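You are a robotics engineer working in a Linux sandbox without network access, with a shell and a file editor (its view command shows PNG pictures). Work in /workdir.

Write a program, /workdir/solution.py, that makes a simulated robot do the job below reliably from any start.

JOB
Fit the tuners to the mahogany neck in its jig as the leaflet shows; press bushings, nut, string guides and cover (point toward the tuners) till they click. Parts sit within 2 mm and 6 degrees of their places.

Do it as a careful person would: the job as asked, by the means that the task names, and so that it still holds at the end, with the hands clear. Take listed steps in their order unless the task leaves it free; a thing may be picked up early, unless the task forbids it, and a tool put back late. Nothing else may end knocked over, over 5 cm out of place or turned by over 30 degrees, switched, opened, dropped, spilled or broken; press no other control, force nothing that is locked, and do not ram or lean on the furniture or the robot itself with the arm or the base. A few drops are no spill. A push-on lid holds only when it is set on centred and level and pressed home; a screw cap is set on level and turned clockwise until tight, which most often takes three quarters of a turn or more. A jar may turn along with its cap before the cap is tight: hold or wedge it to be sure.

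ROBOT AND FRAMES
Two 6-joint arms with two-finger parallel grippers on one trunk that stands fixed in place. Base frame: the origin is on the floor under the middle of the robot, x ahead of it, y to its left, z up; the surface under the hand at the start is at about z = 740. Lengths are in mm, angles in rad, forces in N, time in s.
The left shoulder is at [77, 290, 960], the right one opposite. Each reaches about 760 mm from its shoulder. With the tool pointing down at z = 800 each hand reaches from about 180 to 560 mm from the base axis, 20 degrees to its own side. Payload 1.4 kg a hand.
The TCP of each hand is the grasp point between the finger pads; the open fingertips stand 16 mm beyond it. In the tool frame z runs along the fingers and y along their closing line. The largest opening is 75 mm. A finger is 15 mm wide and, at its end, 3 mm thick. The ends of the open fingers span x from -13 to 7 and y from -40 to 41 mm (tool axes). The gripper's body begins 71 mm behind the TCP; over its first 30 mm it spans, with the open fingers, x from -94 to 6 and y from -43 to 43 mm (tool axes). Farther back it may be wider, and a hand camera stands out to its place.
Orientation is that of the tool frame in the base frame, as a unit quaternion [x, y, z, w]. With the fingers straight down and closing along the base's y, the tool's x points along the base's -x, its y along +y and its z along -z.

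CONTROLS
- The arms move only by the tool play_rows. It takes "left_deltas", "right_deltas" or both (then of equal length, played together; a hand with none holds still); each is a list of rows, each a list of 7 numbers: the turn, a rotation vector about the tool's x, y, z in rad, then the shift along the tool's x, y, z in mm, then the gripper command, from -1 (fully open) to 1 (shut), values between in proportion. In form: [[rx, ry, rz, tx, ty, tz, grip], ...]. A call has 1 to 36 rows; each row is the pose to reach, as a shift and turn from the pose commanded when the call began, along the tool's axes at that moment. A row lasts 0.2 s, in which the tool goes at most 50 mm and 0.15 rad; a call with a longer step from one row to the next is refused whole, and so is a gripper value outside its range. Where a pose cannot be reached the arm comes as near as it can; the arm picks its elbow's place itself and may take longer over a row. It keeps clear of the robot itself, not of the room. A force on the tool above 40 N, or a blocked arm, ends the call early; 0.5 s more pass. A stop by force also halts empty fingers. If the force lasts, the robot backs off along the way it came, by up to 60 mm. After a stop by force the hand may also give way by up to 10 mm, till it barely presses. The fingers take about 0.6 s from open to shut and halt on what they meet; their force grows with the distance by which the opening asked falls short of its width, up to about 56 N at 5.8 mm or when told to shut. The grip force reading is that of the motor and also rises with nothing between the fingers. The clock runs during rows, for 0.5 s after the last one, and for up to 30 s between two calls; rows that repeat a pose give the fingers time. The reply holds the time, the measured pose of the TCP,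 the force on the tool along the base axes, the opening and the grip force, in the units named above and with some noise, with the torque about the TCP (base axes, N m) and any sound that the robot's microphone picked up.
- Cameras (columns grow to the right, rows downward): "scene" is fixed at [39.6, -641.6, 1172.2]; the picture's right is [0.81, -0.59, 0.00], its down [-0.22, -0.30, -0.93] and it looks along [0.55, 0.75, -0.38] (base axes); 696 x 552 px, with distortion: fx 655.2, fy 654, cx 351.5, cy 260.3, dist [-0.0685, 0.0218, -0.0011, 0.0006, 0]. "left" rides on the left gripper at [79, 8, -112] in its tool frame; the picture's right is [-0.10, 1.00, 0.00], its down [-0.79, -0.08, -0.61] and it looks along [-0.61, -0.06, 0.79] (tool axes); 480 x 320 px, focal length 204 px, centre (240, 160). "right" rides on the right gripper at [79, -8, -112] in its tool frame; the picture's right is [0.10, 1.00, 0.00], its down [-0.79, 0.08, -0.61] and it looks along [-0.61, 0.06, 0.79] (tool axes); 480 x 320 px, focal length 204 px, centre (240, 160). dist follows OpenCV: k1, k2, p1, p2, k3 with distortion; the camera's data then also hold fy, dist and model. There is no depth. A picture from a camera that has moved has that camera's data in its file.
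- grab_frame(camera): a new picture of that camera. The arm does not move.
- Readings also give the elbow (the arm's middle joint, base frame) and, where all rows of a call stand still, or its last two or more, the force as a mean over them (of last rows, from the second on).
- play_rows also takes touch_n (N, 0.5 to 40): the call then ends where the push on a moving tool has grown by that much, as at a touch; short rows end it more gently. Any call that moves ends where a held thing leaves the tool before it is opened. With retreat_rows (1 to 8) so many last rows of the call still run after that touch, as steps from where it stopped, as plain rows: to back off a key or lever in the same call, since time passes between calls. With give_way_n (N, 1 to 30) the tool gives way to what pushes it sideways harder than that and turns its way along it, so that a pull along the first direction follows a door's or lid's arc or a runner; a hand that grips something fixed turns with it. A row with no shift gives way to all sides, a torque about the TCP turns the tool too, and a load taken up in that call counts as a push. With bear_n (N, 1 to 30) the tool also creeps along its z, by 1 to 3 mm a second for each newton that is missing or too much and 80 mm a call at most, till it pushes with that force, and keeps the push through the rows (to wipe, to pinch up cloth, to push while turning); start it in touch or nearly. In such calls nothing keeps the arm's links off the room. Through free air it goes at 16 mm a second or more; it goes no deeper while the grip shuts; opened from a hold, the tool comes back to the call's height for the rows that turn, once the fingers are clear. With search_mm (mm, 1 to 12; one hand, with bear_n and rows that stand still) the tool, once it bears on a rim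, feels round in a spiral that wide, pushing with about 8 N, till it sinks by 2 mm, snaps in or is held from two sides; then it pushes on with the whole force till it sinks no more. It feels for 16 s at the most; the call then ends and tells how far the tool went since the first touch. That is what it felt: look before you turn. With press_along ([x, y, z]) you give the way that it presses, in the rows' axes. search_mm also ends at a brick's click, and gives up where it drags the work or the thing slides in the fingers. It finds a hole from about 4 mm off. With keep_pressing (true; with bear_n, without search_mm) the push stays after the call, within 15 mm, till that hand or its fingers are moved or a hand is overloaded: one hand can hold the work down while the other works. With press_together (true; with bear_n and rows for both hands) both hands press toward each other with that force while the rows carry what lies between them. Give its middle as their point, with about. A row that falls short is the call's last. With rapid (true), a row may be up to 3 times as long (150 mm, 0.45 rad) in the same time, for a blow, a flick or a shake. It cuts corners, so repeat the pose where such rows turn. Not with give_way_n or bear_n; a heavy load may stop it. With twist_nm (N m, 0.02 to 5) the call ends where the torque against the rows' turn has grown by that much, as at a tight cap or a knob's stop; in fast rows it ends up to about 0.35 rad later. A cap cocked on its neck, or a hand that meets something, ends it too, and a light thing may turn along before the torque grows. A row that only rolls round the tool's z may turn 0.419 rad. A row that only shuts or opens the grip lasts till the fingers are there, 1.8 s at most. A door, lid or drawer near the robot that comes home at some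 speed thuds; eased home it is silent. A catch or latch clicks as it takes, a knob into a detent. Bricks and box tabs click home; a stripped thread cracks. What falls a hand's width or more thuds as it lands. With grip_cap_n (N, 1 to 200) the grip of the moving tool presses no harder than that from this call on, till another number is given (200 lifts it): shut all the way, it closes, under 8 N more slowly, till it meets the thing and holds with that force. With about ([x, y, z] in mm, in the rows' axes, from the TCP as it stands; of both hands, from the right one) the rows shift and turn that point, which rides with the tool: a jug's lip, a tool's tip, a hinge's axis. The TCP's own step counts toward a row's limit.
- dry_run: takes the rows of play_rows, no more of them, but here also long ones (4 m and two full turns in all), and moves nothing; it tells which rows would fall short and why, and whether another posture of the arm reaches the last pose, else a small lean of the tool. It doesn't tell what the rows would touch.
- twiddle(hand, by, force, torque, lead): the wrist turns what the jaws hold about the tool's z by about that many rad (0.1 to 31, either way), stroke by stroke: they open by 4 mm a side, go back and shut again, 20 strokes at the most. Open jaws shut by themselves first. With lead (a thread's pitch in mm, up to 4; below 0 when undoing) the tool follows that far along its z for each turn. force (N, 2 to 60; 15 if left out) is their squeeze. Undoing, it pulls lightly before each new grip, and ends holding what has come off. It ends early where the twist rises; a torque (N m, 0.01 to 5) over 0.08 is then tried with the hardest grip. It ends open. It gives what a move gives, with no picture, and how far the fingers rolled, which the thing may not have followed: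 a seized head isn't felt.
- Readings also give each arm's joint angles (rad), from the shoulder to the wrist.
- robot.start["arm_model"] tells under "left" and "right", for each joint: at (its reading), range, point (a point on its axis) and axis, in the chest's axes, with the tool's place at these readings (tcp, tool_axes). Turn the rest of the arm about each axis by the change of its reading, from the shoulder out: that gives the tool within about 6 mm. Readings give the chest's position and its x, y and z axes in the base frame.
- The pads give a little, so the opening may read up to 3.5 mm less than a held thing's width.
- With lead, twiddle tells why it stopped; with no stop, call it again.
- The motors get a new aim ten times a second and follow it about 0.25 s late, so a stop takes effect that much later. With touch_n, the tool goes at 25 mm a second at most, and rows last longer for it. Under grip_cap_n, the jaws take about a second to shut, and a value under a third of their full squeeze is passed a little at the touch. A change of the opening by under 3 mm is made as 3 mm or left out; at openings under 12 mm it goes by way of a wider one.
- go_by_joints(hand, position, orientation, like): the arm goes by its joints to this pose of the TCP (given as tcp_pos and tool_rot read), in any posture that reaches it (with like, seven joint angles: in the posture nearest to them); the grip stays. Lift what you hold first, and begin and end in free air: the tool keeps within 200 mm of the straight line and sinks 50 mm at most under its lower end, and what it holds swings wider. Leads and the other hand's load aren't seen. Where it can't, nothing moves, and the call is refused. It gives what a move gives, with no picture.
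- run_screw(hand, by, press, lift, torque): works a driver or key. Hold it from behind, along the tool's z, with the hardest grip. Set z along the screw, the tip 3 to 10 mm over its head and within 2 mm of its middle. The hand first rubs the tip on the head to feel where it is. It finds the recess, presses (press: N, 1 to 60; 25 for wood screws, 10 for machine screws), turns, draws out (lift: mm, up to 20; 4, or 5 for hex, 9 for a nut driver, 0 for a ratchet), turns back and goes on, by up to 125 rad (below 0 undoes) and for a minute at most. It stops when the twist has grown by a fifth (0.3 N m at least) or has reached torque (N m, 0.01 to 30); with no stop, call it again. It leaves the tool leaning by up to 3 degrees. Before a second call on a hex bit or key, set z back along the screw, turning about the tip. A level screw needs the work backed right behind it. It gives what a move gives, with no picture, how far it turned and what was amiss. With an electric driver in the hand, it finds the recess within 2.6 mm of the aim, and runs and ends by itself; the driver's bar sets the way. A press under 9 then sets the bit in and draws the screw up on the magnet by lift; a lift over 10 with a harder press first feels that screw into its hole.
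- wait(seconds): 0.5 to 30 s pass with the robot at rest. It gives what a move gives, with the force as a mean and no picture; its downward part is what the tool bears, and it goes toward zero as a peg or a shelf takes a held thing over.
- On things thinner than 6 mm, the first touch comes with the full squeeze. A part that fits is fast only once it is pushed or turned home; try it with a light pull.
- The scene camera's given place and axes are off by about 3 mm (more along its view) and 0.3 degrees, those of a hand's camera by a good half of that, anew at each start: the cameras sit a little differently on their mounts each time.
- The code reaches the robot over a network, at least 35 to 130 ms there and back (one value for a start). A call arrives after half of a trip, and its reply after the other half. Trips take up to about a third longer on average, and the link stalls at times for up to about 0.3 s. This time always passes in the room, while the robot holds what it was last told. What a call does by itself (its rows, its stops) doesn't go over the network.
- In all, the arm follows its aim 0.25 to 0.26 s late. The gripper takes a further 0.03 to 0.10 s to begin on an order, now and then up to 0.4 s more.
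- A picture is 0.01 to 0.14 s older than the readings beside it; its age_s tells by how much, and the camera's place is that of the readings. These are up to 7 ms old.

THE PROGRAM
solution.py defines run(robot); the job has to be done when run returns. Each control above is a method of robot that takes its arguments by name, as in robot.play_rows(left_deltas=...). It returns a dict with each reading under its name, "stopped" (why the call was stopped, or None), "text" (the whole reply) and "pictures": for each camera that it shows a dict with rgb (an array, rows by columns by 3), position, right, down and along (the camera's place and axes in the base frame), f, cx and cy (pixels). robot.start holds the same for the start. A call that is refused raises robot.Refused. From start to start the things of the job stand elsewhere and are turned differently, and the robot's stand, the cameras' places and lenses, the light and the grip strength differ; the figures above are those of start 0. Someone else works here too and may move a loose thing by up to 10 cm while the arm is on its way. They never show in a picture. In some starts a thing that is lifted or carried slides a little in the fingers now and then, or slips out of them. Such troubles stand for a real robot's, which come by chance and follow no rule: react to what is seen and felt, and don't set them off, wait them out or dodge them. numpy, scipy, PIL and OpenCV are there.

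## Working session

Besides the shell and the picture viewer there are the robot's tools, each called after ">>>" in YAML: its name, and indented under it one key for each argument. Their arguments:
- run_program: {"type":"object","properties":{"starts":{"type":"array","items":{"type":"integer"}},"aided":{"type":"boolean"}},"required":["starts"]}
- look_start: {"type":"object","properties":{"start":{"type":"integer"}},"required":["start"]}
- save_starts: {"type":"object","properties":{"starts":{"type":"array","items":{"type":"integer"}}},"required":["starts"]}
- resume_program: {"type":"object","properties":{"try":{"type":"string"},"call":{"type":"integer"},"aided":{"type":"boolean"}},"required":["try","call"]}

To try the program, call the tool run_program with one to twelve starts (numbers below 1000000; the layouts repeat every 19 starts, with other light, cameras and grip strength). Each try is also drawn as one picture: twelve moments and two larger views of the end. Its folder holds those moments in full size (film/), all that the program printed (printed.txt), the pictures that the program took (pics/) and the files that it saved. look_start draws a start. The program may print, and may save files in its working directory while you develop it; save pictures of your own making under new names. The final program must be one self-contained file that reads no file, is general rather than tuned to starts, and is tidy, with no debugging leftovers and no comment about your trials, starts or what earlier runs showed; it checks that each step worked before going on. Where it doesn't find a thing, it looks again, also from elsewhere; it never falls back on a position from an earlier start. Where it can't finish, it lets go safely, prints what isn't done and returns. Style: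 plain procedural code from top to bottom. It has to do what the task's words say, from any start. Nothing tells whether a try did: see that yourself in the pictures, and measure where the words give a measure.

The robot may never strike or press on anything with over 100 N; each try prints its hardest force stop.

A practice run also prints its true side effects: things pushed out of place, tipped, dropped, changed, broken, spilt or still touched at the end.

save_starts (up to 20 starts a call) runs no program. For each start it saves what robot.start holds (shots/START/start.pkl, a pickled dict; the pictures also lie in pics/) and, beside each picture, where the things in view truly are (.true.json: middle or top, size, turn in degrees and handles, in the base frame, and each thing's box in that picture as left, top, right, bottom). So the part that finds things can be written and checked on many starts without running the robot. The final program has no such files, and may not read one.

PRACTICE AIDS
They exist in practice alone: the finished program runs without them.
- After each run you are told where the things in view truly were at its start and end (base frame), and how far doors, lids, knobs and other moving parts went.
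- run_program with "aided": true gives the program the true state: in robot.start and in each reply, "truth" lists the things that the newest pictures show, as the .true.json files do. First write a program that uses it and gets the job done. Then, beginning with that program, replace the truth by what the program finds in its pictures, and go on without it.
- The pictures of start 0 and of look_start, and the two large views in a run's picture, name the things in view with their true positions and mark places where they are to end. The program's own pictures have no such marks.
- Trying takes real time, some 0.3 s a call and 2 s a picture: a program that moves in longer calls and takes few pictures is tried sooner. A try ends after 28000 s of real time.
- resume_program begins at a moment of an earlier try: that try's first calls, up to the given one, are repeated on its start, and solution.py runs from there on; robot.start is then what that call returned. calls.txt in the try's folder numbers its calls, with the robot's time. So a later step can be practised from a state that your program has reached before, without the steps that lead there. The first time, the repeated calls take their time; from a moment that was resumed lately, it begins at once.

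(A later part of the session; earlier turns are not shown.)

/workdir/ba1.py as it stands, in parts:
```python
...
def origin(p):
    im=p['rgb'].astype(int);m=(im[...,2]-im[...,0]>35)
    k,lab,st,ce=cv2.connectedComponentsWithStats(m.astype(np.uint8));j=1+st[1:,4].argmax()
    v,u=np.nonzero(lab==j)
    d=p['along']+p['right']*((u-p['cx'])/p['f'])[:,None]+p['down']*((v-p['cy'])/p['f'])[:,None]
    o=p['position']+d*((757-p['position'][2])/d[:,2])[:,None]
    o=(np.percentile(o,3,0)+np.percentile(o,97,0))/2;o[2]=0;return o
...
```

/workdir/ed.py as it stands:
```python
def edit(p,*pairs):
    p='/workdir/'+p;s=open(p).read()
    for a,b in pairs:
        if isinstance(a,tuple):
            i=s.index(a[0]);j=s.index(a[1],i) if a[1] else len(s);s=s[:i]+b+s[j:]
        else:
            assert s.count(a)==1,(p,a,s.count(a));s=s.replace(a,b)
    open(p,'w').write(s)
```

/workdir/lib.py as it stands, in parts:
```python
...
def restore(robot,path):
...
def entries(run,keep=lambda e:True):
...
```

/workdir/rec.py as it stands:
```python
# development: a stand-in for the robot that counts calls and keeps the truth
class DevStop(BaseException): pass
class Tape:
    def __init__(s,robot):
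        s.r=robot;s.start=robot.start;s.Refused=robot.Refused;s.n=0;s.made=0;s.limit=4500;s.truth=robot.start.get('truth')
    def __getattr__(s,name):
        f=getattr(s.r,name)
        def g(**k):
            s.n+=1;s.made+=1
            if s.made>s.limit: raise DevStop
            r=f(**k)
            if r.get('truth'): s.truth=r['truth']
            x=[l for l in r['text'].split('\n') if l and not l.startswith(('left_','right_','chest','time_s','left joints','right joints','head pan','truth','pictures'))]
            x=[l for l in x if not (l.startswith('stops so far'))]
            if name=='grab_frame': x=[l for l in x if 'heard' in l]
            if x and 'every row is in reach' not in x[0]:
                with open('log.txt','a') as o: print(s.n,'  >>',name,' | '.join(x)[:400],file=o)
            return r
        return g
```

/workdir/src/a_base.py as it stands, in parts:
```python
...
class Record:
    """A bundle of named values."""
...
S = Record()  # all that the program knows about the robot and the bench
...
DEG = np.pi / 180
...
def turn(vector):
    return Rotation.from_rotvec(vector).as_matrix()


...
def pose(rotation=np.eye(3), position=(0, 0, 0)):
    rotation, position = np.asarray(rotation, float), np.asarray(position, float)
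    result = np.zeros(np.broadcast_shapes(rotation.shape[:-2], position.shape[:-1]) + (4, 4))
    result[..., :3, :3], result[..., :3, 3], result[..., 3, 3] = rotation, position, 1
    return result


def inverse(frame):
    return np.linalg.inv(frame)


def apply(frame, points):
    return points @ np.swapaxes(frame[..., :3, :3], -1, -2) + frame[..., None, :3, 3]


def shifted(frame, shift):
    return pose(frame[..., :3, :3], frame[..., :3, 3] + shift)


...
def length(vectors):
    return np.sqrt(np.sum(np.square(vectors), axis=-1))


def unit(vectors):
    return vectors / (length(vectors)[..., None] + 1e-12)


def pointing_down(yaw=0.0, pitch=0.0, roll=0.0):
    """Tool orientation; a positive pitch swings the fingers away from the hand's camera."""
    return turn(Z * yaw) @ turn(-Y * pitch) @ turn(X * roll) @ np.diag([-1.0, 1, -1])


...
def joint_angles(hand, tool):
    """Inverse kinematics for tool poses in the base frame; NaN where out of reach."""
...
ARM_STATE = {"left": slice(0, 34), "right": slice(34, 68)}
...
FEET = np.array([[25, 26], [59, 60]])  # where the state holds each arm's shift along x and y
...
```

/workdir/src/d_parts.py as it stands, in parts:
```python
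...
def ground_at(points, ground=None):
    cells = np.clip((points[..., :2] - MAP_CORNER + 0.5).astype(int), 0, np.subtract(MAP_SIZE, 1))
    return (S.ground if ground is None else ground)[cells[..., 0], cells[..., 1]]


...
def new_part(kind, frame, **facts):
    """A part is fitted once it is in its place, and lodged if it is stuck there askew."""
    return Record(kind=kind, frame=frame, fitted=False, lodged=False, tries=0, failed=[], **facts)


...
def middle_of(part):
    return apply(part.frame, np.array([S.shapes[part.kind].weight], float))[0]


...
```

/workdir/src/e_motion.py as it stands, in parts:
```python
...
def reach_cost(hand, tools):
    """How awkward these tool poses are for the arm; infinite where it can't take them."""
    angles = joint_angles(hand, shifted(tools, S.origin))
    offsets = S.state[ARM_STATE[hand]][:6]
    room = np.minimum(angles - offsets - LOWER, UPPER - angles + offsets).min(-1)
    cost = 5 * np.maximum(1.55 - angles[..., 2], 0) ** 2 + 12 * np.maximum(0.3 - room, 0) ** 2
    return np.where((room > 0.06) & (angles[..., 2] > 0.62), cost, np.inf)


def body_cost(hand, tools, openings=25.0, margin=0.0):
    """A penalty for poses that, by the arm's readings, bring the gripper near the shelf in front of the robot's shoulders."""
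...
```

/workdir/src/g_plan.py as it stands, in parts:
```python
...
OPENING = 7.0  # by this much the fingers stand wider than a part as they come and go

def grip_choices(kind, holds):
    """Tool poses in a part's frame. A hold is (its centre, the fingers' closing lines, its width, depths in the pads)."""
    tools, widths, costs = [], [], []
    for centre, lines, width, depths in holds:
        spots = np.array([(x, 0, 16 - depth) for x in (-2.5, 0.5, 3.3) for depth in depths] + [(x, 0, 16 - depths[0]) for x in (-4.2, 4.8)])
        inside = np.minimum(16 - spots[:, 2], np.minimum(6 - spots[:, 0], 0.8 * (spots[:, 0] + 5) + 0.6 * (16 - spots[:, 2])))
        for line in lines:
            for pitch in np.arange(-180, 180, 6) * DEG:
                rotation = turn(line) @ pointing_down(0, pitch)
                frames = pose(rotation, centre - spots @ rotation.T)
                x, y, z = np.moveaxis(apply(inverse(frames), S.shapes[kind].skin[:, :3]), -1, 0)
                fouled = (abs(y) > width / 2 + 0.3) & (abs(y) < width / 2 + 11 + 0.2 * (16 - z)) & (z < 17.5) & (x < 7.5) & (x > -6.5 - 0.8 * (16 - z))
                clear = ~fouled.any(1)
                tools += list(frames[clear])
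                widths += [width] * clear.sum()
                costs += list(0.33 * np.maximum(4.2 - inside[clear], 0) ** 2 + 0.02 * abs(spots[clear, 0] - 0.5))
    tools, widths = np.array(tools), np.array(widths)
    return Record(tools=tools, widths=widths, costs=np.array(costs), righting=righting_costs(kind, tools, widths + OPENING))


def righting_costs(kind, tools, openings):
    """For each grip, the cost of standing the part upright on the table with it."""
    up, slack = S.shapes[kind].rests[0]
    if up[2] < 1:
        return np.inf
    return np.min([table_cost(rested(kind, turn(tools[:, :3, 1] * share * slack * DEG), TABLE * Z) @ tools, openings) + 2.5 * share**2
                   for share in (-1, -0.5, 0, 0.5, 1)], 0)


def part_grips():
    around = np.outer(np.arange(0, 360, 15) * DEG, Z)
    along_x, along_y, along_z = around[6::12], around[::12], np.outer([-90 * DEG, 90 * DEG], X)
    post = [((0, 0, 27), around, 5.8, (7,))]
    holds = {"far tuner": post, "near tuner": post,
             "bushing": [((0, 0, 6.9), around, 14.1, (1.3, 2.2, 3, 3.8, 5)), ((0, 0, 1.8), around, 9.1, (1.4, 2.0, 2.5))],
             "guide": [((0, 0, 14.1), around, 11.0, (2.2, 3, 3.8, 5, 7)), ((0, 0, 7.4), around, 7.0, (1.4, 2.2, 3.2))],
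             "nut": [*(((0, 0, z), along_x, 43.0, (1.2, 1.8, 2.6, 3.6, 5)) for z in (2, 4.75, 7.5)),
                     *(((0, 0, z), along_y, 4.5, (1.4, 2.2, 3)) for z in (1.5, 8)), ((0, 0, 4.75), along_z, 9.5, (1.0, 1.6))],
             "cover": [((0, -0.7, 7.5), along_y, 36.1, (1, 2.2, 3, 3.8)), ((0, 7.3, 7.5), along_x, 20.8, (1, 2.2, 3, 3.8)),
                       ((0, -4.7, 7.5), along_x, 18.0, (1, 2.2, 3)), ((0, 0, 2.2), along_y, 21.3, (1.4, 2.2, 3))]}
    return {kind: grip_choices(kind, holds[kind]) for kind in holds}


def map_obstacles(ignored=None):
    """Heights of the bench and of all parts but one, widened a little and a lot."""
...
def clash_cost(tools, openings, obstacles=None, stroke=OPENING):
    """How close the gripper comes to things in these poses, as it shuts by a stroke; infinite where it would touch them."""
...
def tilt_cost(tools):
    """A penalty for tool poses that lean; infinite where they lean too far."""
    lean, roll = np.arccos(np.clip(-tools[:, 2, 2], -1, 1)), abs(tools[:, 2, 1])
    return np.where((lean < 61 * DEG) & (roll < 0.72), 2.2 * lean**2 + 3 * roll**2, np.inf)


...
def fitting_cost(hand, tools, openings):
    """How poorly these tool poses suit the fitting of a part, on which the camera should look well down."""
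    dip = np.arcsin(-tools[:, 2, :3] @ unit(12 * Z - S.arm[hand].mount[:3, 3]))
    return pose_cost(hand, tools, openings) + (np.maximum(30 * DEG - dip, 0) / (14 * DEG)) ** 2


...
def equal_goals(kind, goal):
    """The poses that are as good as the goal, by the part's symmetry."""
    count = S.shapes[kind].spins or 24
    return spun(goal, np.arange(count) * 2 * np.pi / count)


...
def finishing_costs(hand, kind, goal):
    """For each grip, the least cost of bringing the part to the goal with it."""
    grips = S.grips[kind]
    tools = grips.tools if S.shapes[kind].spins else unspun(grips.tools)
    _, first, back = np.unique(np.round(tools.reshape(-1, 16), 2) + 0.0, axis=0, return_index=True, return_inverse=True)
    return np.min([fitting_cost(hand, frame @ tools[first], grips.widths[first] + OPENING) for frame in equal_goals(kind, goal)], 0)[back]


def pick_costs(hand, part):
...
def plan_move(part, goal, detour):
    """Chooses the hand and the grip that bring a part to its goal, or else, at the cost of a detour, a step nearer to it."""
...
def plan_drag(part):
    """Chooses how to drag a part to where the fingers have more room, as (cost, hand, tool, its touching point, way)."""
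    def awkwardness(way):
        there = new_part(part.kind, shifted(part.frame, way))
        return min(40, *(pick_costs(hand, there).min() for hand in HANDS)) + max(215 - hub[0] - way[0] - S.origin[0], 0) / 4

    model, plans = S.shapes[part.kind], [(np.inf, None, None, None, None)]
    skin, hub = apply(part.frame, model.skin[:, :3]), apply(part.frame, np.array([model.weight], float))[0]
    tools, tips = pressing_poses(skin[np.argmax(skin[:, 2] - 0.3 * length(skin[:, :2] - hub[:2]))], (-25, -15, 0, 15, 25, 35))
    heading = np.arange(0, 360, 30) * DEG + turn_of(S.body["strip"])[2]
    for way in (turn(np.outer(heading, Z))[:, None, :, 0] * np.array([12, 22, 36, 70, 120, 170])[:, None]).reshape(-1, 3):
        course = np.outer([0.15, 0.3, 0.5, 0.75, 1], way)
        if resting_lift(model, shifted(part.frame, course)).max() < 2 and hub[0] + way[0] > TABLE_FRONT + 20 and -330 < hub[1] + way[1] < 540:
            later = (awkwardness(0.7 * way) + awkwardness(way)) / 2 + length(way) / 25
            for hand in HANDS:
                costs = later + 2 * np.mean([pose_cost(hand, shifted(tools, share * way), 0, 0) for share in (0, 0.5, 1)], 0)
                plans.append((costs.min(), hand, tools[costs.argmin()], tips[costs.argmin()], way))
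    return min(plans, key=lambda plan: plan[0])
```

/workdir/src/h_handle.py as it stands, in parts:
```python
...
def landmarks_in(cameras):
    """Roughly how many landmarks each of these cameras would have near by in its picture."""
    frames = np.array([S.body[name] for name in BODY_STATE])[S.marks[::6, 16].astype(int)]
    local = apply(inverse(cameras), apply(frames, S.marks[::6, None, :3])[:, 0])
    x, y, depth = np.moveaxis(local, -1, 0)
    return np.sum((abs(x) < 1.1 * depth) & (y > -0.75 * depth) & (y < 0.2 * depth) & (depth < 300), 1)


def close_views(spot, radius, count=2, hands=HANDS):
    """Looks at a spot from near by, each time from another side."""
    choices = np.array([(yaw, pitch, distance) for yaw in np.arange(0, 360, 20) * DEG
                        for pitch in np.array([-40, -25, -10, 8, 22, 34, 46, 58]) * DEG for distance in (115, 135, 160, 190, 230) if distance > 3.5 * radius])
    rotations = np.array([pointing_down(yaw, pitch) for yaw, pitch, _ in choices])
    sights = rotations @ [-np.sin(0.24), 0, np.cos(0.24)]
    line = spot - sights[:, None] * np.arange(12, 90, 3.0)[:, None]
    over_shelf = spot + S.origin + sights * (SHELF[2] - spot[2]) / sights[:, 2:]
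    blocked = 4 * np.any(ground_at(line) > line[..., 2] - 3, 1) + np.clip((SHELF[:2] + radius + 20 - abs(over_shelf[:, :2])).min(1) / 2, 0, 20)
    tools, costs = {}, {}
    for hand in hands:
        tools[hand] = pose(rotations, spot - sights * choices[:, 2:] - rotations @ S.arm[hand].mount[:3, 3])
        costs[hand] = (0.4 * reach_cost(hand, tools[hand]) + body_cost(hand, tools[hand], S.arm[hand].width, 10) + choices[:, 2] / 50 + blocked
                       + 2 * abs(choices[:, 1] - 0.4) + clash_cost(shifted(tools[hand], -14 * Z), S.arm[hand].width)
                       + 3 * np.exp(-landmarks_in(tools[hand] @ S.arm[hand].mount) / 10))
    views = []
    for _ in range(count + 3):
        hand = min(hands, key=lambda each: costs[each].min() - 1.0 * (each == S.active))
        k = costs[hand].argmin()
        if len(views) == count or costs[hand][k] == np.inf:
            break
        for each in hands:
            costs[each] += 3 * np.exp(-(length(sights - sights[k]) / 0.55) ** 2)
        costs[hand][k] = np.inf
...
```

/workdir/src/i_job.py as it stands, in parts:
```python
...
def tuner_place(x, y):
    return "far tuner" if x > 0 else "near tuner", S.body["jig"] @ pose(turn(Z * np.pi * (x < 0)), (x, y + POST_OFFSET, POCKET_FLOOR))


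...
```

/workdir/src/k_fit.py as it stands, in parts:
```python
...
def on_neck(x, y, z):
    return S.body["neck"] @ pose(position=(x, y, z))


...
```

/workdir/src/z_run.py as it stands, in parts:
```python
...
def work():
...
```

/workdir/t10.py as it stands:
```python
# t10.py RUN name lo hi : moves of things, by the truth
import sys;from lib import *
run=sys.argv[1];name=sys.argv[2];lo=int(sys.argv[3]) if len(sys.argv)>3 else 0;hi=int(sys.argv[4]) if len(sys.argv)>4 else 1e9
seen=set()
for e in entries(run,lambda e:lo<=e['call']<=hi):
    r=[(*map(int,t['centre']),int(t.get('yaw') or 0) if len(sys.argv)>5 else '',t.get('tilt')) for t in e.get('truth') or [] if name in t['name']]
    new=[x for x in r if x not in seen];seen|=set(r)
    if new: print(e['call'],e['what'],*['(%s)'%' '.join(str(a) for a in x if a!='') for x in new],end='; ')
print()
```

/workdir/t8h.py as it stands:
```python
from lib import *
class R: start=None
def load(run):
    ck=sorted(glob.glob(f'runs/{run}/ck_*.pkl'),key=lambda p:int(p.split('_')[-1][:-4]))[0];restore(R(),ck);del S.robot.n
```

```bash
cd /workdir && python t10.py 060_start11 bass 0 420 y | cut -c1-200; grep -n "^LOWER\|^UPPER\|^WRIST\|ELBOW_BEND =\|UPPER_ARM,\|WRIST_LINK" src/a_base.py | head -5; cat > t39.py <<'E'
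from t8h import *
restore(R(),'runs/062_start11/ck_85.pkl');del S.robot.n
print(S.origin,S.state[ARM_STATE['right']][:6],S.state[FEET])
for z in (746,767,790):
  for p in (30,40,50,55,60,70):
    xs=np.arange(500,800.);Rm=pointing_down(0,p*DEG);T=pose(Rm,np.c_[xs+60,xs*0-300,xs*0+z]-Rm@[0,0,9]);a=joint_angles('right',T)
    print(z,p,[int(xs[a[:,2]>q].max()) for q in (.9,.62,.45,.3)],a[a[:,2]>.62][-1],end=' | ' if p%20 else '\n')
e=[e for e in entries('062_start11',lambda e:e['what']=='inspect' and e['call']==335)][0]
p=e['found'][0];S.parts=[p];map_obstacles(p)
g=S.grips[p.kind];T=p.frame@g.tools;o=g.widths+OPENING
tc=tilt_cost(T);cl=clash_cost(T,o);rc=reach_cost('right',T);a=joint_angles('right',shifted(T,S.origin))
m=(tc<np.inf)&(cl<np.inf);print(m.sum(),np.nanmax(a[m,2]) if (~np.isnan(a[m,2])).any() else None, length((p.frame[:3,3]+S.origin-[60,-300,0])[:2]))
E
python t39.py
```

```text
83 survey (455 -77 768 -142 26) (699 -176 762 -53 15) (690 -73 762 129 9); 147 shut (455 -79 769 -156 28); 154 held (581 -10 791 -103 2); 158 tap (582 -5 784 -92 2); 164 tap (585 -4 784 -92 2); 168 ta
89:LOWER = np.array([-2.583, -1.536, 0.035, -1.536, 0.035, -2.059])
90:UPPER = np.array([3.019, 2.059, 3.054, 1.536, 3.107, 2.059])
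91:WRIST = np.array([-43.0, 0, -167])
92:UPPER_ARM, FOREARM, WRIST_LINK, ELBOW_BEND = 264.0, 252.2, 73.5, 0.2402
107:    radius = np.hypot(wrist[..., 0], wrist[..., 1]) - 20 - WRIST_LINK * np.sin(dip)
[553.9   32.55   0.  ] [-0.   -0.01 -0.01 -0.02 -0.03  0.03] [[-3.36  2.22]
 [ 3.36 -2.22]]
746 30 [595, 613, 620, 622] [0.   1.33 0.64 0.65 1.57 0.  ] | 746 40 [635, 654, 660, 663] [0.   1.37 0.63 0.44 1.57 0.  ]
746 50 [671, 689, 696, 699] [0.   1.42 0.64 0.21 1.57 0.  ] | 746 55 [686, 705, 711, 714] [0.   1.45 0.63 0.1  1.57 0.  ] | 746 60 [700, 718, 725, 727] [ 0.    1.48  0.64 -0.02  1.57  0.  ]
746 70 [720, 738, 745, 748] [ 0.    1.55  0.64 -0.27  1.57  0.  ] | 767 30 [593, 612, 618, 621] [0.   1.29 0.63 0.7  1.57 0.  ] | 767 40 [635, 653, 660, 662] [0.   1.33 0.63 0.48 1.57 0.  ]
767 50 [671, 690, 696, 699] [0.   1.38 0.63 0.26 1.57 0.  ] | 767 55 [687, 706, 712, 715] [0.   1.41 0.63 0.14 1.57 0.  ] | 767 60 [701, 720, 726, 729] [0.   1.44 0.63 0.02 1.57 0.  ]
767 70 [723, 742, 748, 751] [ 0.    1.52  0.62 -0.22  1.57  0.  ] | 790 30 [591, 609, 616, 619] [0.   1.24 0.64 0.74 1.57 0.  ] | 790 40 [633, 652, 658, 661] [0.   1.29 0.62 0.53 1.57 0.  ]
790 50 [671, 689, 696, 698] [0.   1.33 0.64 0.3  1.57 0.  ] | 790 55 [688, 706, 713, 715] [0.   1.36 0.63 0.19 1.57 0.  ] | 790 60 [702, 721, 727, 730] [0.   1.4  0.63 0.07 1.57 0.  ]
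790 70 [726, 744, 751, 753] [ 0.    1.47  0.63 -0.18  1.57  0.  ] | 1309 0.9368136422357137 704.0980319484313
```

```bash
cd /workdir && cat >> t39.py <<'E'
k=np.nonzero(m&(a[:,2]>.5))[0]
for i in k[np.argsort(-a[k,2])][:12]: print(T[i,:3,2],a[i],'%.1f %.1f %.1f'%(tc[i],cl[i],rc[i]))
print(np.sort(pick_costs('right',p))[:5])
E
python t39.py | tail -13
```

```text
[ 0.62  0.25 -0.74] [0.24 1.31 0.94 0.16 1.47 3.03] 1.2 1.0 inf
[ 0.62  0.25 -0.74] [0.24 1.32 0.91 0.18 1.47 3.04] 1.2 0.4 inf
[ 0.67  0.08 -0.74] [ 0.31  1.32  0.9   0.19  1.69 -3.  ] 1.2 0.4 inf
[ 0.62  0.25 -0.74] [0.24 1.32 0.89 0.19 1.47 3.04] 1.2 0.1 inf
[ 0.67  0.08 -0.74] [ 0.31  1.33  0.88  0.21  1.69 -3.  ] 1.2 0.1 inf
[ 0.62  0.25 -0.74] [0.24 1.33 0.88 0.2  1.47 3.04] 1.2 0.0 inf
[ 0.67  0.08 -0.74] [ 0.31  1.33  0.86  0.22  1.69 -3.  ] 1.2 0.0 inf
[ 0.54  0.41 -0.74] [0.17 1.39 0.76 0.31 1.26 2.78] 1.2 1.5 inf
[ 0.55  0.22 -0.81] [0.24 1.36 0.74 0.41 1.48 3.03] 0.9 0.0 inf
[ 0.54  0.41 -0.74] [0.17 1.4  0.74 0.32 1.26 2.78] 1.2 1.1 inf
[ 0.59  0.07 -0.81] [ 0.31  1.37  0.73  0.42  1.68 -2.99] 0.9 0.0 inf
[ 0.55  0.22 -0.81] [0.24 1.37 0.73 0.42 1.48 3.03] 0.9 0.0 inf
[inf inf inf inf inf]
```

```bash
cd /workdir && python - <<'E'
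from ed import edit
edit('src/e_motion.py',("""    cost = 5 * np.maximum(1.55 - angles[..., 2], 0) ** 2 + 12 * np.maximum(0.3 - room, 0) ** 2
    return np.where((room > 0.06) & (angles[..., 2] > 0.62), cost, np.inf)""",
"""    stretch = 5 * np.maximum(1.55 - angles[..., 2], 0) ** 2 + 60 * np.maximum(0.65 - angles[..., 2], 0)
    return np.where((room > 0.06) & (angles[..., 2] > 0.45), stretch + 12 * np.maximum(0.3 - room, 0) ** 2, np.inf)"""))
edit('src/g_plan.py',
(("def grip_choices(kind, holds):","def righting_costs"),'''def grip_choices(kind, holds, makeshifts):
    """Tool poses in a part's frame. A hold is (its centre, the fingers' closing lines, its width, depths in the pads).

    A makeshift hold only serves to move the part to a better spot.
    """
    tools, widths, costs, rough = [], [], [], []
    for number, (centre, lines, width, depths) in enumerate(holds + makeshifts):
        spots = np.array([(x, 0, 16 - depth) for x in (-2.5, 0.5, 3.3) for depth in depths] + [(x, 0, 16 - depths[0]) for x in (-4.2, 4.8)])
        inside = np.minimum(16 - spots[:, 2], np.minimum(6 - spots[:, 0], 0.8 * (spots[:, 0] + 5) + 0.6 * (16 - spots[:, 2])))
        for line in lines:
            for pitch in np.arange(-180, 180, 6) * DEG:
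                rotation = turn(line) @ pointing_down(0, pitch)
                frames = pose(rotation, centre - spots @ rotation.T)
                x, y, z = np.moveaxis(apply(inverse(frames), S.shapes[kind].skin[:, :3]), -1, 0)
                fouled = (abs(y) > width / 2 + 0.3) & (abs(y) < width / 2 + 11 + 0.2 * (16 - z)) & (z < 17.5) & (x < 7.5) & (x > -6.5 - 0.8 * (16 - z))
                clear = ~fouled.any(1)
                tools += list(frames[clear])
                widths += [width] * clear.sum()
                rough += [number >= len(holds)] * clear.sum()
                costs += list(0.33 * np.maximum(4.2 - inside[clear], 0) ** 2 + 0.02 * abs(spots[clear, 0] - 0.5))
    tools, widths, rough = np.array(tools), np.array(widths), np.array(rough)
    return Record(tools=tools, widths=widths, costs=costs + 3 * rough, rough=rough, righting=righting_costs(kind, tools, widths + OPENING))


'''),
("    return {kind: grip_choices(kind, holds[kind]) for kind in holds}",
"""    post_end = [((0, 0, 33), around, 5.8, (4,))]
    makeshifts = {"far tuner": post_end, "near tuner": post_end,
                  "cover": [((0.32 * skew, -0.8, 7.5), np.outer([-skew, 180 - skew], Z) * DEG, 37.2, (1.6, 3, 4.5)) for skew in (-15, -8, 8, 15)]}
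    return {kind: grip_choices(kind, holds[kind], makeshifts.get(kind, [])) for kind in holds}"""),
("    return np.min([fitting_cost(hand, frame @ tools[first], grips.widths[first] + OPENING) for frame in equal_goals(kind, goal)], 0)[back]",
"""    costs = np.min([fitting_cost(hand, frame @ tools[first], grips.widths[first] + OPENING) for frame in equal_goals(kind, goal)], 0)
    return np.where(grips.rough, np.inf, costs[back])"""),
("+ (np.maximum(30 * DEG - dip, 0) / (14 * DEG)) ** 2","+ (np.maximum(30 - dip / DEG, 0) / 14) ** 2 + (np.maximum(15 - dip / DEG, 0) / 4.5) ** 2"),
("        return min(40, *(pick_costs(hand, there).min() for hand in HANDS)) + max(215 - hub[0] - way[0] - S.origin[0], 0) / 4",
 "        x, y, _ = hub + way + S.origin\n        remoteness = max(215 - x, np.hypot(x - 60, abs(y) - 300) - 600, 0)\n        return min(40, *(pick_costs(hand, there).min() for hand in HANDS)) + remoteness / 4"),
("(-25, -15, 0, 15, 25, 35))","(-25, -15, 0, 15, 25, 35, 48, 58))"),
("np.array([12, 22, 36, 70, 120, 170])","np.array([8, 15, 25, 40, 70])"),
("/ 2 + length(way) / 25","/ 2 + length(way) / 15"),
)
edit('src/h_handle.py',
(("    choices = np.array([(yaw, pitch, distance)","    views = []"),'''    choices = np.array([(yaw, pitch, roll, distance) for yaw in range(-160, 161, 20) for pitch in (-40, -25, -10, 8, 22, 34, 46)
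                        for roll in (0, -40, 40) for distance in (115, 135, 160, 190, 230) if distance > 3.5 * radius])
    yaws, pitches, rolls, distances = choices.T * [[DEG], [DEG], [DEG], [1]]
    rotations = np.array([pointing_down(*angles) for angles in zip(yaws, pitches, rolls)])
    sights = rotations @ [-np.sin(0.24), 0, np.cos(0.24)]
    line = spot - sights[:, None] * np.arange(12, 90, 3.0)[:, None]
    over_shelf = spot + S.origin + sights * (SHELF[2] - spot[2]) / sights[:, 2:]
    common = (4 * np.any(ground_at(line) > line[..., 2] - 3, 1) + np.clip((SHELF[:2] + radius + 20 - abs(over_shelf[:, :2])).min(1) / 2, 0, 20)
              + distances / 50 + 2 * abs(pitches - 0.4) + 3 * abs(rolls) + 10 * np.maximum(sights[:, 2] + 0.65, 0))
    tools, costs = {}, {}
    for hand in hands:
        tools[hand] = pose(rotations, spot - sights * distances[:, None] - rotations @ S.arm[hand].mount[:3, 3])
        costs[hand] = common + 0.4 * reach_cost(hand, tools[hand])
        chosen, width = costs[hand] < np.inf, S.arm[hand].width
        near = tools[hand][chosen]
        costs[hand][chosen] += (body_cost(hand, near, width, 10) + clash_cost(shifted(near, -14 * Z), width)
                                + 3 * np.exp(-landmarks_in(near @ S.arm[hand].mount) / 10))
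'''))
E
cat > t39.py <<'E'
from t8h import *
def choose_views(spot,radius):
    import lib
    out=[]
    g=close_views.__globals__;sv={k:g[k] for k in('can_reach','travel','look')}
    g.update(can_reach=lambda h,t:True,travel=lambda h,t,s:out.append((h,t)),look=lambda h:1)
    t0=time.time();close_views(spot,radius,3);g.update(sv)
    for h,t in out:
        c=(t@S.arm[h].mount)[:3,3];print('  ',h,'tool',t[:3,3].round(),t[:3,2],'dist %.0f elev %.0f'%(length(c-spot),np.degrees(np.arcsin(unit(c-spot)[2]))),unit(c-spot),'%.1fs'%(time.time()-t0))
restore(R(),'runs/062_start11/ck_85.pkl');del S.robot.n;S.grips=part_grips()
e=[e for e in entries('062_start11',lambda e:e['what']=='inspect' and e['call']==335)][0]
p=e['found'][0];S.parts=[p];map_obstacles(p)
choose_views(middle_of(p),S.shapes[p.kind].radius);choose_views(np.array([0,0,770.]),10)
for d in (0,10,20,30):
    q=new_part(p.kind,shifted(p.frame,d*X));S.parts=[q];map_obstacles(q);t0=time.time()
    m=plan_move(q,tuner_place(21,0)[1],3.5);print(d,m.cost,m.direct,m.hand,(q.frame@m.grip)[:3,2],'%.1f'%(time.time()-t0))
    if m.cost==np.inf: c=plan_drag(q);print('  drag',c[0],c[1],c[4],'%.1f'%(time.time()-t0))
restore(R(),'runs/060_start2/ck_1701.pkl');del S.robot.n;S.grips=part_grips()
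print({k:(len(g.tools),g.rough.sum()) for k,g in S.grips.items()})
e=[e for e in entries('060_start2',lambda e:e['what']=='inspect' and e['call']==1712)][0]
p=e['found'][0];S.parts=[q for q in S.parts if q.kind!='cover']+[p];map_obstacles(p)
choose_views(middle_of(p),S.shapes[p.kind].radius)
goal=on_neck(0,74,10)
m=plan_move(p,goal,3.5);print('as is',m.cost,m.hand,m.width,(p.frame@m.grip)[:3,2]);c=plan_drag(p);print('  drag',c[0],c[1],c[4],c[2][:3,2])
for x,y,yaw in ((-170,364,-20),(-176,371,6),(-184,379,-12),(-177,354,-19),(-166,360,-25)):
    q=new_part('cover',pose(turn(Z*yaw*DEG),(x,y,740)));m=plan_move(q,goal,3.5);T=q.frame@m.grip;print(x,yaw,'%.1f'%m.cost,m.direct,m.hand,m.width,T[:3,2],T[:3,0],'%.1f'%pick_costs(m.hand,q).min())
print(p.frame)
E
python t39.py
```

```text
   right tool [ 124. -147.  803.] [ 0.5   0.41 -0.76] dist 190 elev 45 [-0.37 -0.61  0.7 ] 0.0s
   right tool [ 121. -159.  843.] [ 0.68  0.25 -0.69] dist 230 elev 30 [-0.81 -0.3   0.5 ] 0.0s
   right tool [ 138. -162.  813.] [ 0.61 -0.22 -0.76] dist 190 elev 45 [-0.56  0.44  0.7 ] 0.0s
   left tool [ 28. -33. 798.] [ 0.43 -0.36 -0.83] dist 115 elev 42 [-0.57  0.48  0.67] 0.1s
   left tool [ 28.  -8. 812.] [ 0.56  0.   -0.83] dist 135 elev 42 [-0.74  0.    0.67] 0.1s
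   left tool [ -0. -43. 798.] [ 0.1  -0.55 -0.83] dist 115 elev 42 [-0.13  0.73  0.67] 0.1s
0 19.812756880033042 False right [ 0.8   0.1  -0.59] 2.6
10 35.14786337075695 False right [ 0.75  0.3  -0.58] 2.6
20 inf True left [ 0.91  0.11 -0.4 ] 0.1
  drag 55.12710390621967 right [-20.19 -34.53   0.  ] 6.2
30 inf True left [ 0.91  0.11 -0.4 ] 0.1
  drag inf None None 6.5
{'far tuner': (7912, np.int64(4425)), 'near tuner': (7915, np.int64(4425)), 'bushing': (26163, np.int64(0)), 'guide': (28043, np.int64(0)), 'nut': (9720, np.int64(0)), 'cover': (9658, np.int64(5280))}
   right tool [-139.  329.  853.] [-0.43  0.36 -0.83] dist 230 elev 42 [ 0.57 -0.48  0.67] 0.1s
   left tool [-136.  352.  798.] [-0.41 -0.57 -0.71] dist 160 elev 37 [0.29 0.74 0.6 ] 0.1s
   right tool [-135.  371.  798.] [-0.41  0.57 -0.71] dist 160 elev 37 [ 0.29 -0.74  0.6 ] 0.1s
as is 22.856982204540767 right 37.2 [-0.26  0.42 -0.87]
  drag 17.74486114625449 left [-0. 25.  0.] [-0.26  0.   -0.97]
-170 -20 11.7 False left 37.2 [-0.41  0.04 -0.91] [-0.91  0.08  0.41] 4.9
-176 6 9.0 False left 36.1 [-0.4  -0.04 -0.91] [-0.91 -0.1   0.41] 2.2
-184 -12 14.9 False left 36.1 [-0.4   0.08 -0.91] [-0.89  0.19  0.41] 7.9
-177 -19 13.5 False left 37.2 [-0.41  0.03 -0.91] [-0.91  0.06  0.41] 6.6
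-166 -25 12.9 False left 37.2 [-0.4   0.07 -0.91] [-0.9   0.16  0.41] 6.0
[[   0.68    0.48   -0.55 -162.73]
 [  -0.38    0.87    0.3   359.97]
 [   0.63    0.      0.78  742.59]
 [   0.      0.      0.      1.  ]]
```

```bash
cd /workdir && ls && cat mk.py && wc -l src/*.py && cat sb.sh
```

```text
__pycache__
ba0.py
ba1.py
ba2.pkl
ba2.py
ba3.pkl
ba3.py
body2.pkl
body48.pkl
build.py
crops.py
dev.py
dims.py
ed.py
exp_body.txt
exp_tuner.py
fing.py
fnd.py
km.pkl
km.py
km2.py
lib.py
mk.py
mon.txt
mont.py
nk.py
o1.txt
o2.txt
pics
plot.py
rec.py
runs
sb.sh
shots
show.py
simarm.py
solution.py
src
src_bak_044
src_bak_047
src_bak_051
src_bak_056
src_bak_059
src_bak_060
start0
t.py
t10.py
t11.py
t12.py
t13.py
t14.py
t15.py
t16.py
t17.py
t18.py
t19.py
t2.py
t20.py
t21.py
t22.py
t23.py
t24.py
t25.py
t26.py
t27.py
t28.py
t29.py
t3.py
t30.py
t31.py
t32.py
t33.pkl
t33.py
t34.py
t35.py
t36.py
t37.py
t38.py
t39.py
t4.py
t5.py
t6.py
t7.py
t8.py
t8h.py
t9.py
util.py
v
# mk.py CHECKPOINT|- 'body' : writes an experiment as solution.py
import sys,textwrap
ck=sys.argv[1];body=sys.stdin.read()
open('/workdir/solution.py','w').write('''import os;os.environ['OMP_NUM_THREADS']='1';os.environ['OPENBLAS_NUM_THREADS']='1'
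import sys;sys.path.insert(0,'/workdir')
from lib import *
from rec import Tape,DevStop
def run(robot):
    robot=Tape(robot);t0=time.time()
    try:
        %s
%s
    except (Setback,DevStop) as e: print('STOP',repr(e))
    finally: savelog();print(robot.n,'%%.0fs'%%(time.time()-t0))
'''%("begin(robot)" if ck=='-' else "restore(robot,'/workdir/runs/%s.pkl')"%ck,textwrap.indent(body,' '*8)))
   231 src/a_base.py
   135 src/b_views.py
   203 src/c_bench.py
   478 src/d_parts.py
   332 src/e_motion.py
   157 src/f_survey.py
   308 src/g_plan.py
   424 src/h_handle.py
    46 src/i_job.py
   182 src/j_neck.py
   127 src/k_fit.py
   104 src/z_run.py
  2727 total
#!/bin/bash
# sb.sh RUN lo hi : condensed log
awk -v a=$2 -v b=$3 '$1>=a && $1<=b' runs/$1/log.txt | grep -v ' nudge \| settle \| press force\| carried \| jig moved\| seated ' | sed -e 's/np.float64//g; s/  */ /g; s/\[ /[/g; s/ \]/]/g; s/views\?=//; s/part=//; s/change=/ch=/; s/ slid=False.*//; s/move=hand=//; s/trouble=//' | cut -c1-${4:-150}
```

```bash
cd /workdir && python mk.py - <<'E'
work()
E
cat solution.py; cat src/z_run.py; python build.py /tmp/built.py | tail -5
```

```text
import os;os.environ['OMP_NUM_THREADS']='1';os.environ['OPENBLAS_NUM_THREADS']='1'
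import sys;sys.path.insert(0,'/workdir')
from lib import *
from rec import Tape,DevStop
def run(robot):
    robot=Tape(robot);t0=time.time()
    try:
        begin(robot)
        work()

    except (Setback,DevStop) as e: print('STOP',repr(e))
    finally: savelog();print(robot.n,'%.0fs'%(time.time()-t0))


# ---------------------------------------------------------------- the job

def free_hands():
    """Leaves both hands open and up, setting down what they still hold."""
    for hand, arm in S.arm.items():
        if arm.held and arm.held.kind == "neck":
            put_neck_down()
        elif arm.held:
            rise(hand)
            set_aside(hand)
        if arm.load:
            bear(hand, 0.0)
        if arm.grip > 0.6:
            set_fingers(hand, 22)
        rise(hand)


def see_jig():
    """Finds the jig again, which may have been dragged a little; what stands in it has gone along."""
    before = S.body["jig"]
    for _ in range(3):
        known = S.body["jig"]
        disturb("jig", [0, 0, 0.02, 6, 6, 0], 240 * Y, ["neck"] if neck_is_on_posts() else [])
        overview(apply(known, np.outer([-50, 30, 490], Y))[:, :2], 250, 30.0)
        note("jig", moved=twist_between(known, S.body["jig"]))
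        if length(twist_between(known, S.body["jig"])[3:]) < 3:
            break
    for part in S.parts:
        if part.fitted or part.lodged:
            part.frame = S.body["jig"] @ inverse(before) @ part.frame


def accomplish(task, step, *details):
    """Takes a step of the job, and takes it afresh after each setback."""
    outer = S.setbacks
    for S.setbacks in range(14):
        try:
            free_hands()
            if S.setbacks and S.neck_known:
                see_jig()
            if S.missed_at is not None:
                spot, S.missed_at = S.missed_at, None
                search_round(spot)
            step(*details)
            S.setbacks = outer
            for arm in S.arm.values():
                arm.refused = []
            return
        except (Setback, S.robot.Refused) as trouble:
            print(f"{task}: {trouble}")
            note("setback", trouble=str(trouble))
    raise Defeat


def check_neck():
    """Sets the neck straight again if the pressing has shifted it."""
    see_neck()
    note("final", off=list(neck_offsets(neck_goal())))
    if not neck_is_down(1.8):
        mount_neck()


def withdraw():
    """Takes the hands away from the work; what can't be set down in good order is lowered until it touches."""
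    for hand, arm in S.arm.items():
        try:
            free_hands()
        except (Setback, S.robot.Refused):
            pass
        try:
            if arm.held:
                arm.held, arm.load = None, 0.0
                glide(hand, shifted(tool_pose(hand), (TABLE + 10 - tool_pose(hand)[2, 3]) * Z), 5, touch_n=6)
                set_fingers(hand, arm.width + 12)
            park(hand)
        except (Setback, S.robot.Refused) as trouble:
            print(f"The {hand} hand stays where it is: {trouble}")


# The steps in the leaflet's order: name, function, and the function's arguments.
STEPS = [("finding the things", survey), ("the tuners", seat_tuners), ("the neck", mount_neck),
         *((f"bushing {k + 1}", fit_part, "bushing", (x, y, 8.1)) for k, (x, y) in enumerate(POSTS)),
         ("the nut", fit_part, "nut", (0, 103.55, 20.3)), ("the cover", fit_part, "cover", (0, 74, 7.9)),
         *((f"string guide {k + 1}", fit_part, "guide", (x, y, 7.6)) for k, (x, y) in enumerate(GUIDE_HOLES)),
         ("the last check of the neck", check_neck)]


def run(robot):
    begin(robot)
    work()


def work():
    try:
        for step in STEPS[S.done:]:
            accomplish(*step)
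            S.done += 1
            checkpoint(step[0])
        print("All parts are fitted.")
    except Defeat:
        print("Not done:", ", ".join(step[0] for step in STEPS[S.done:]))
    withdraw()
unused top: set()
undefined: set()
2691 lines
```

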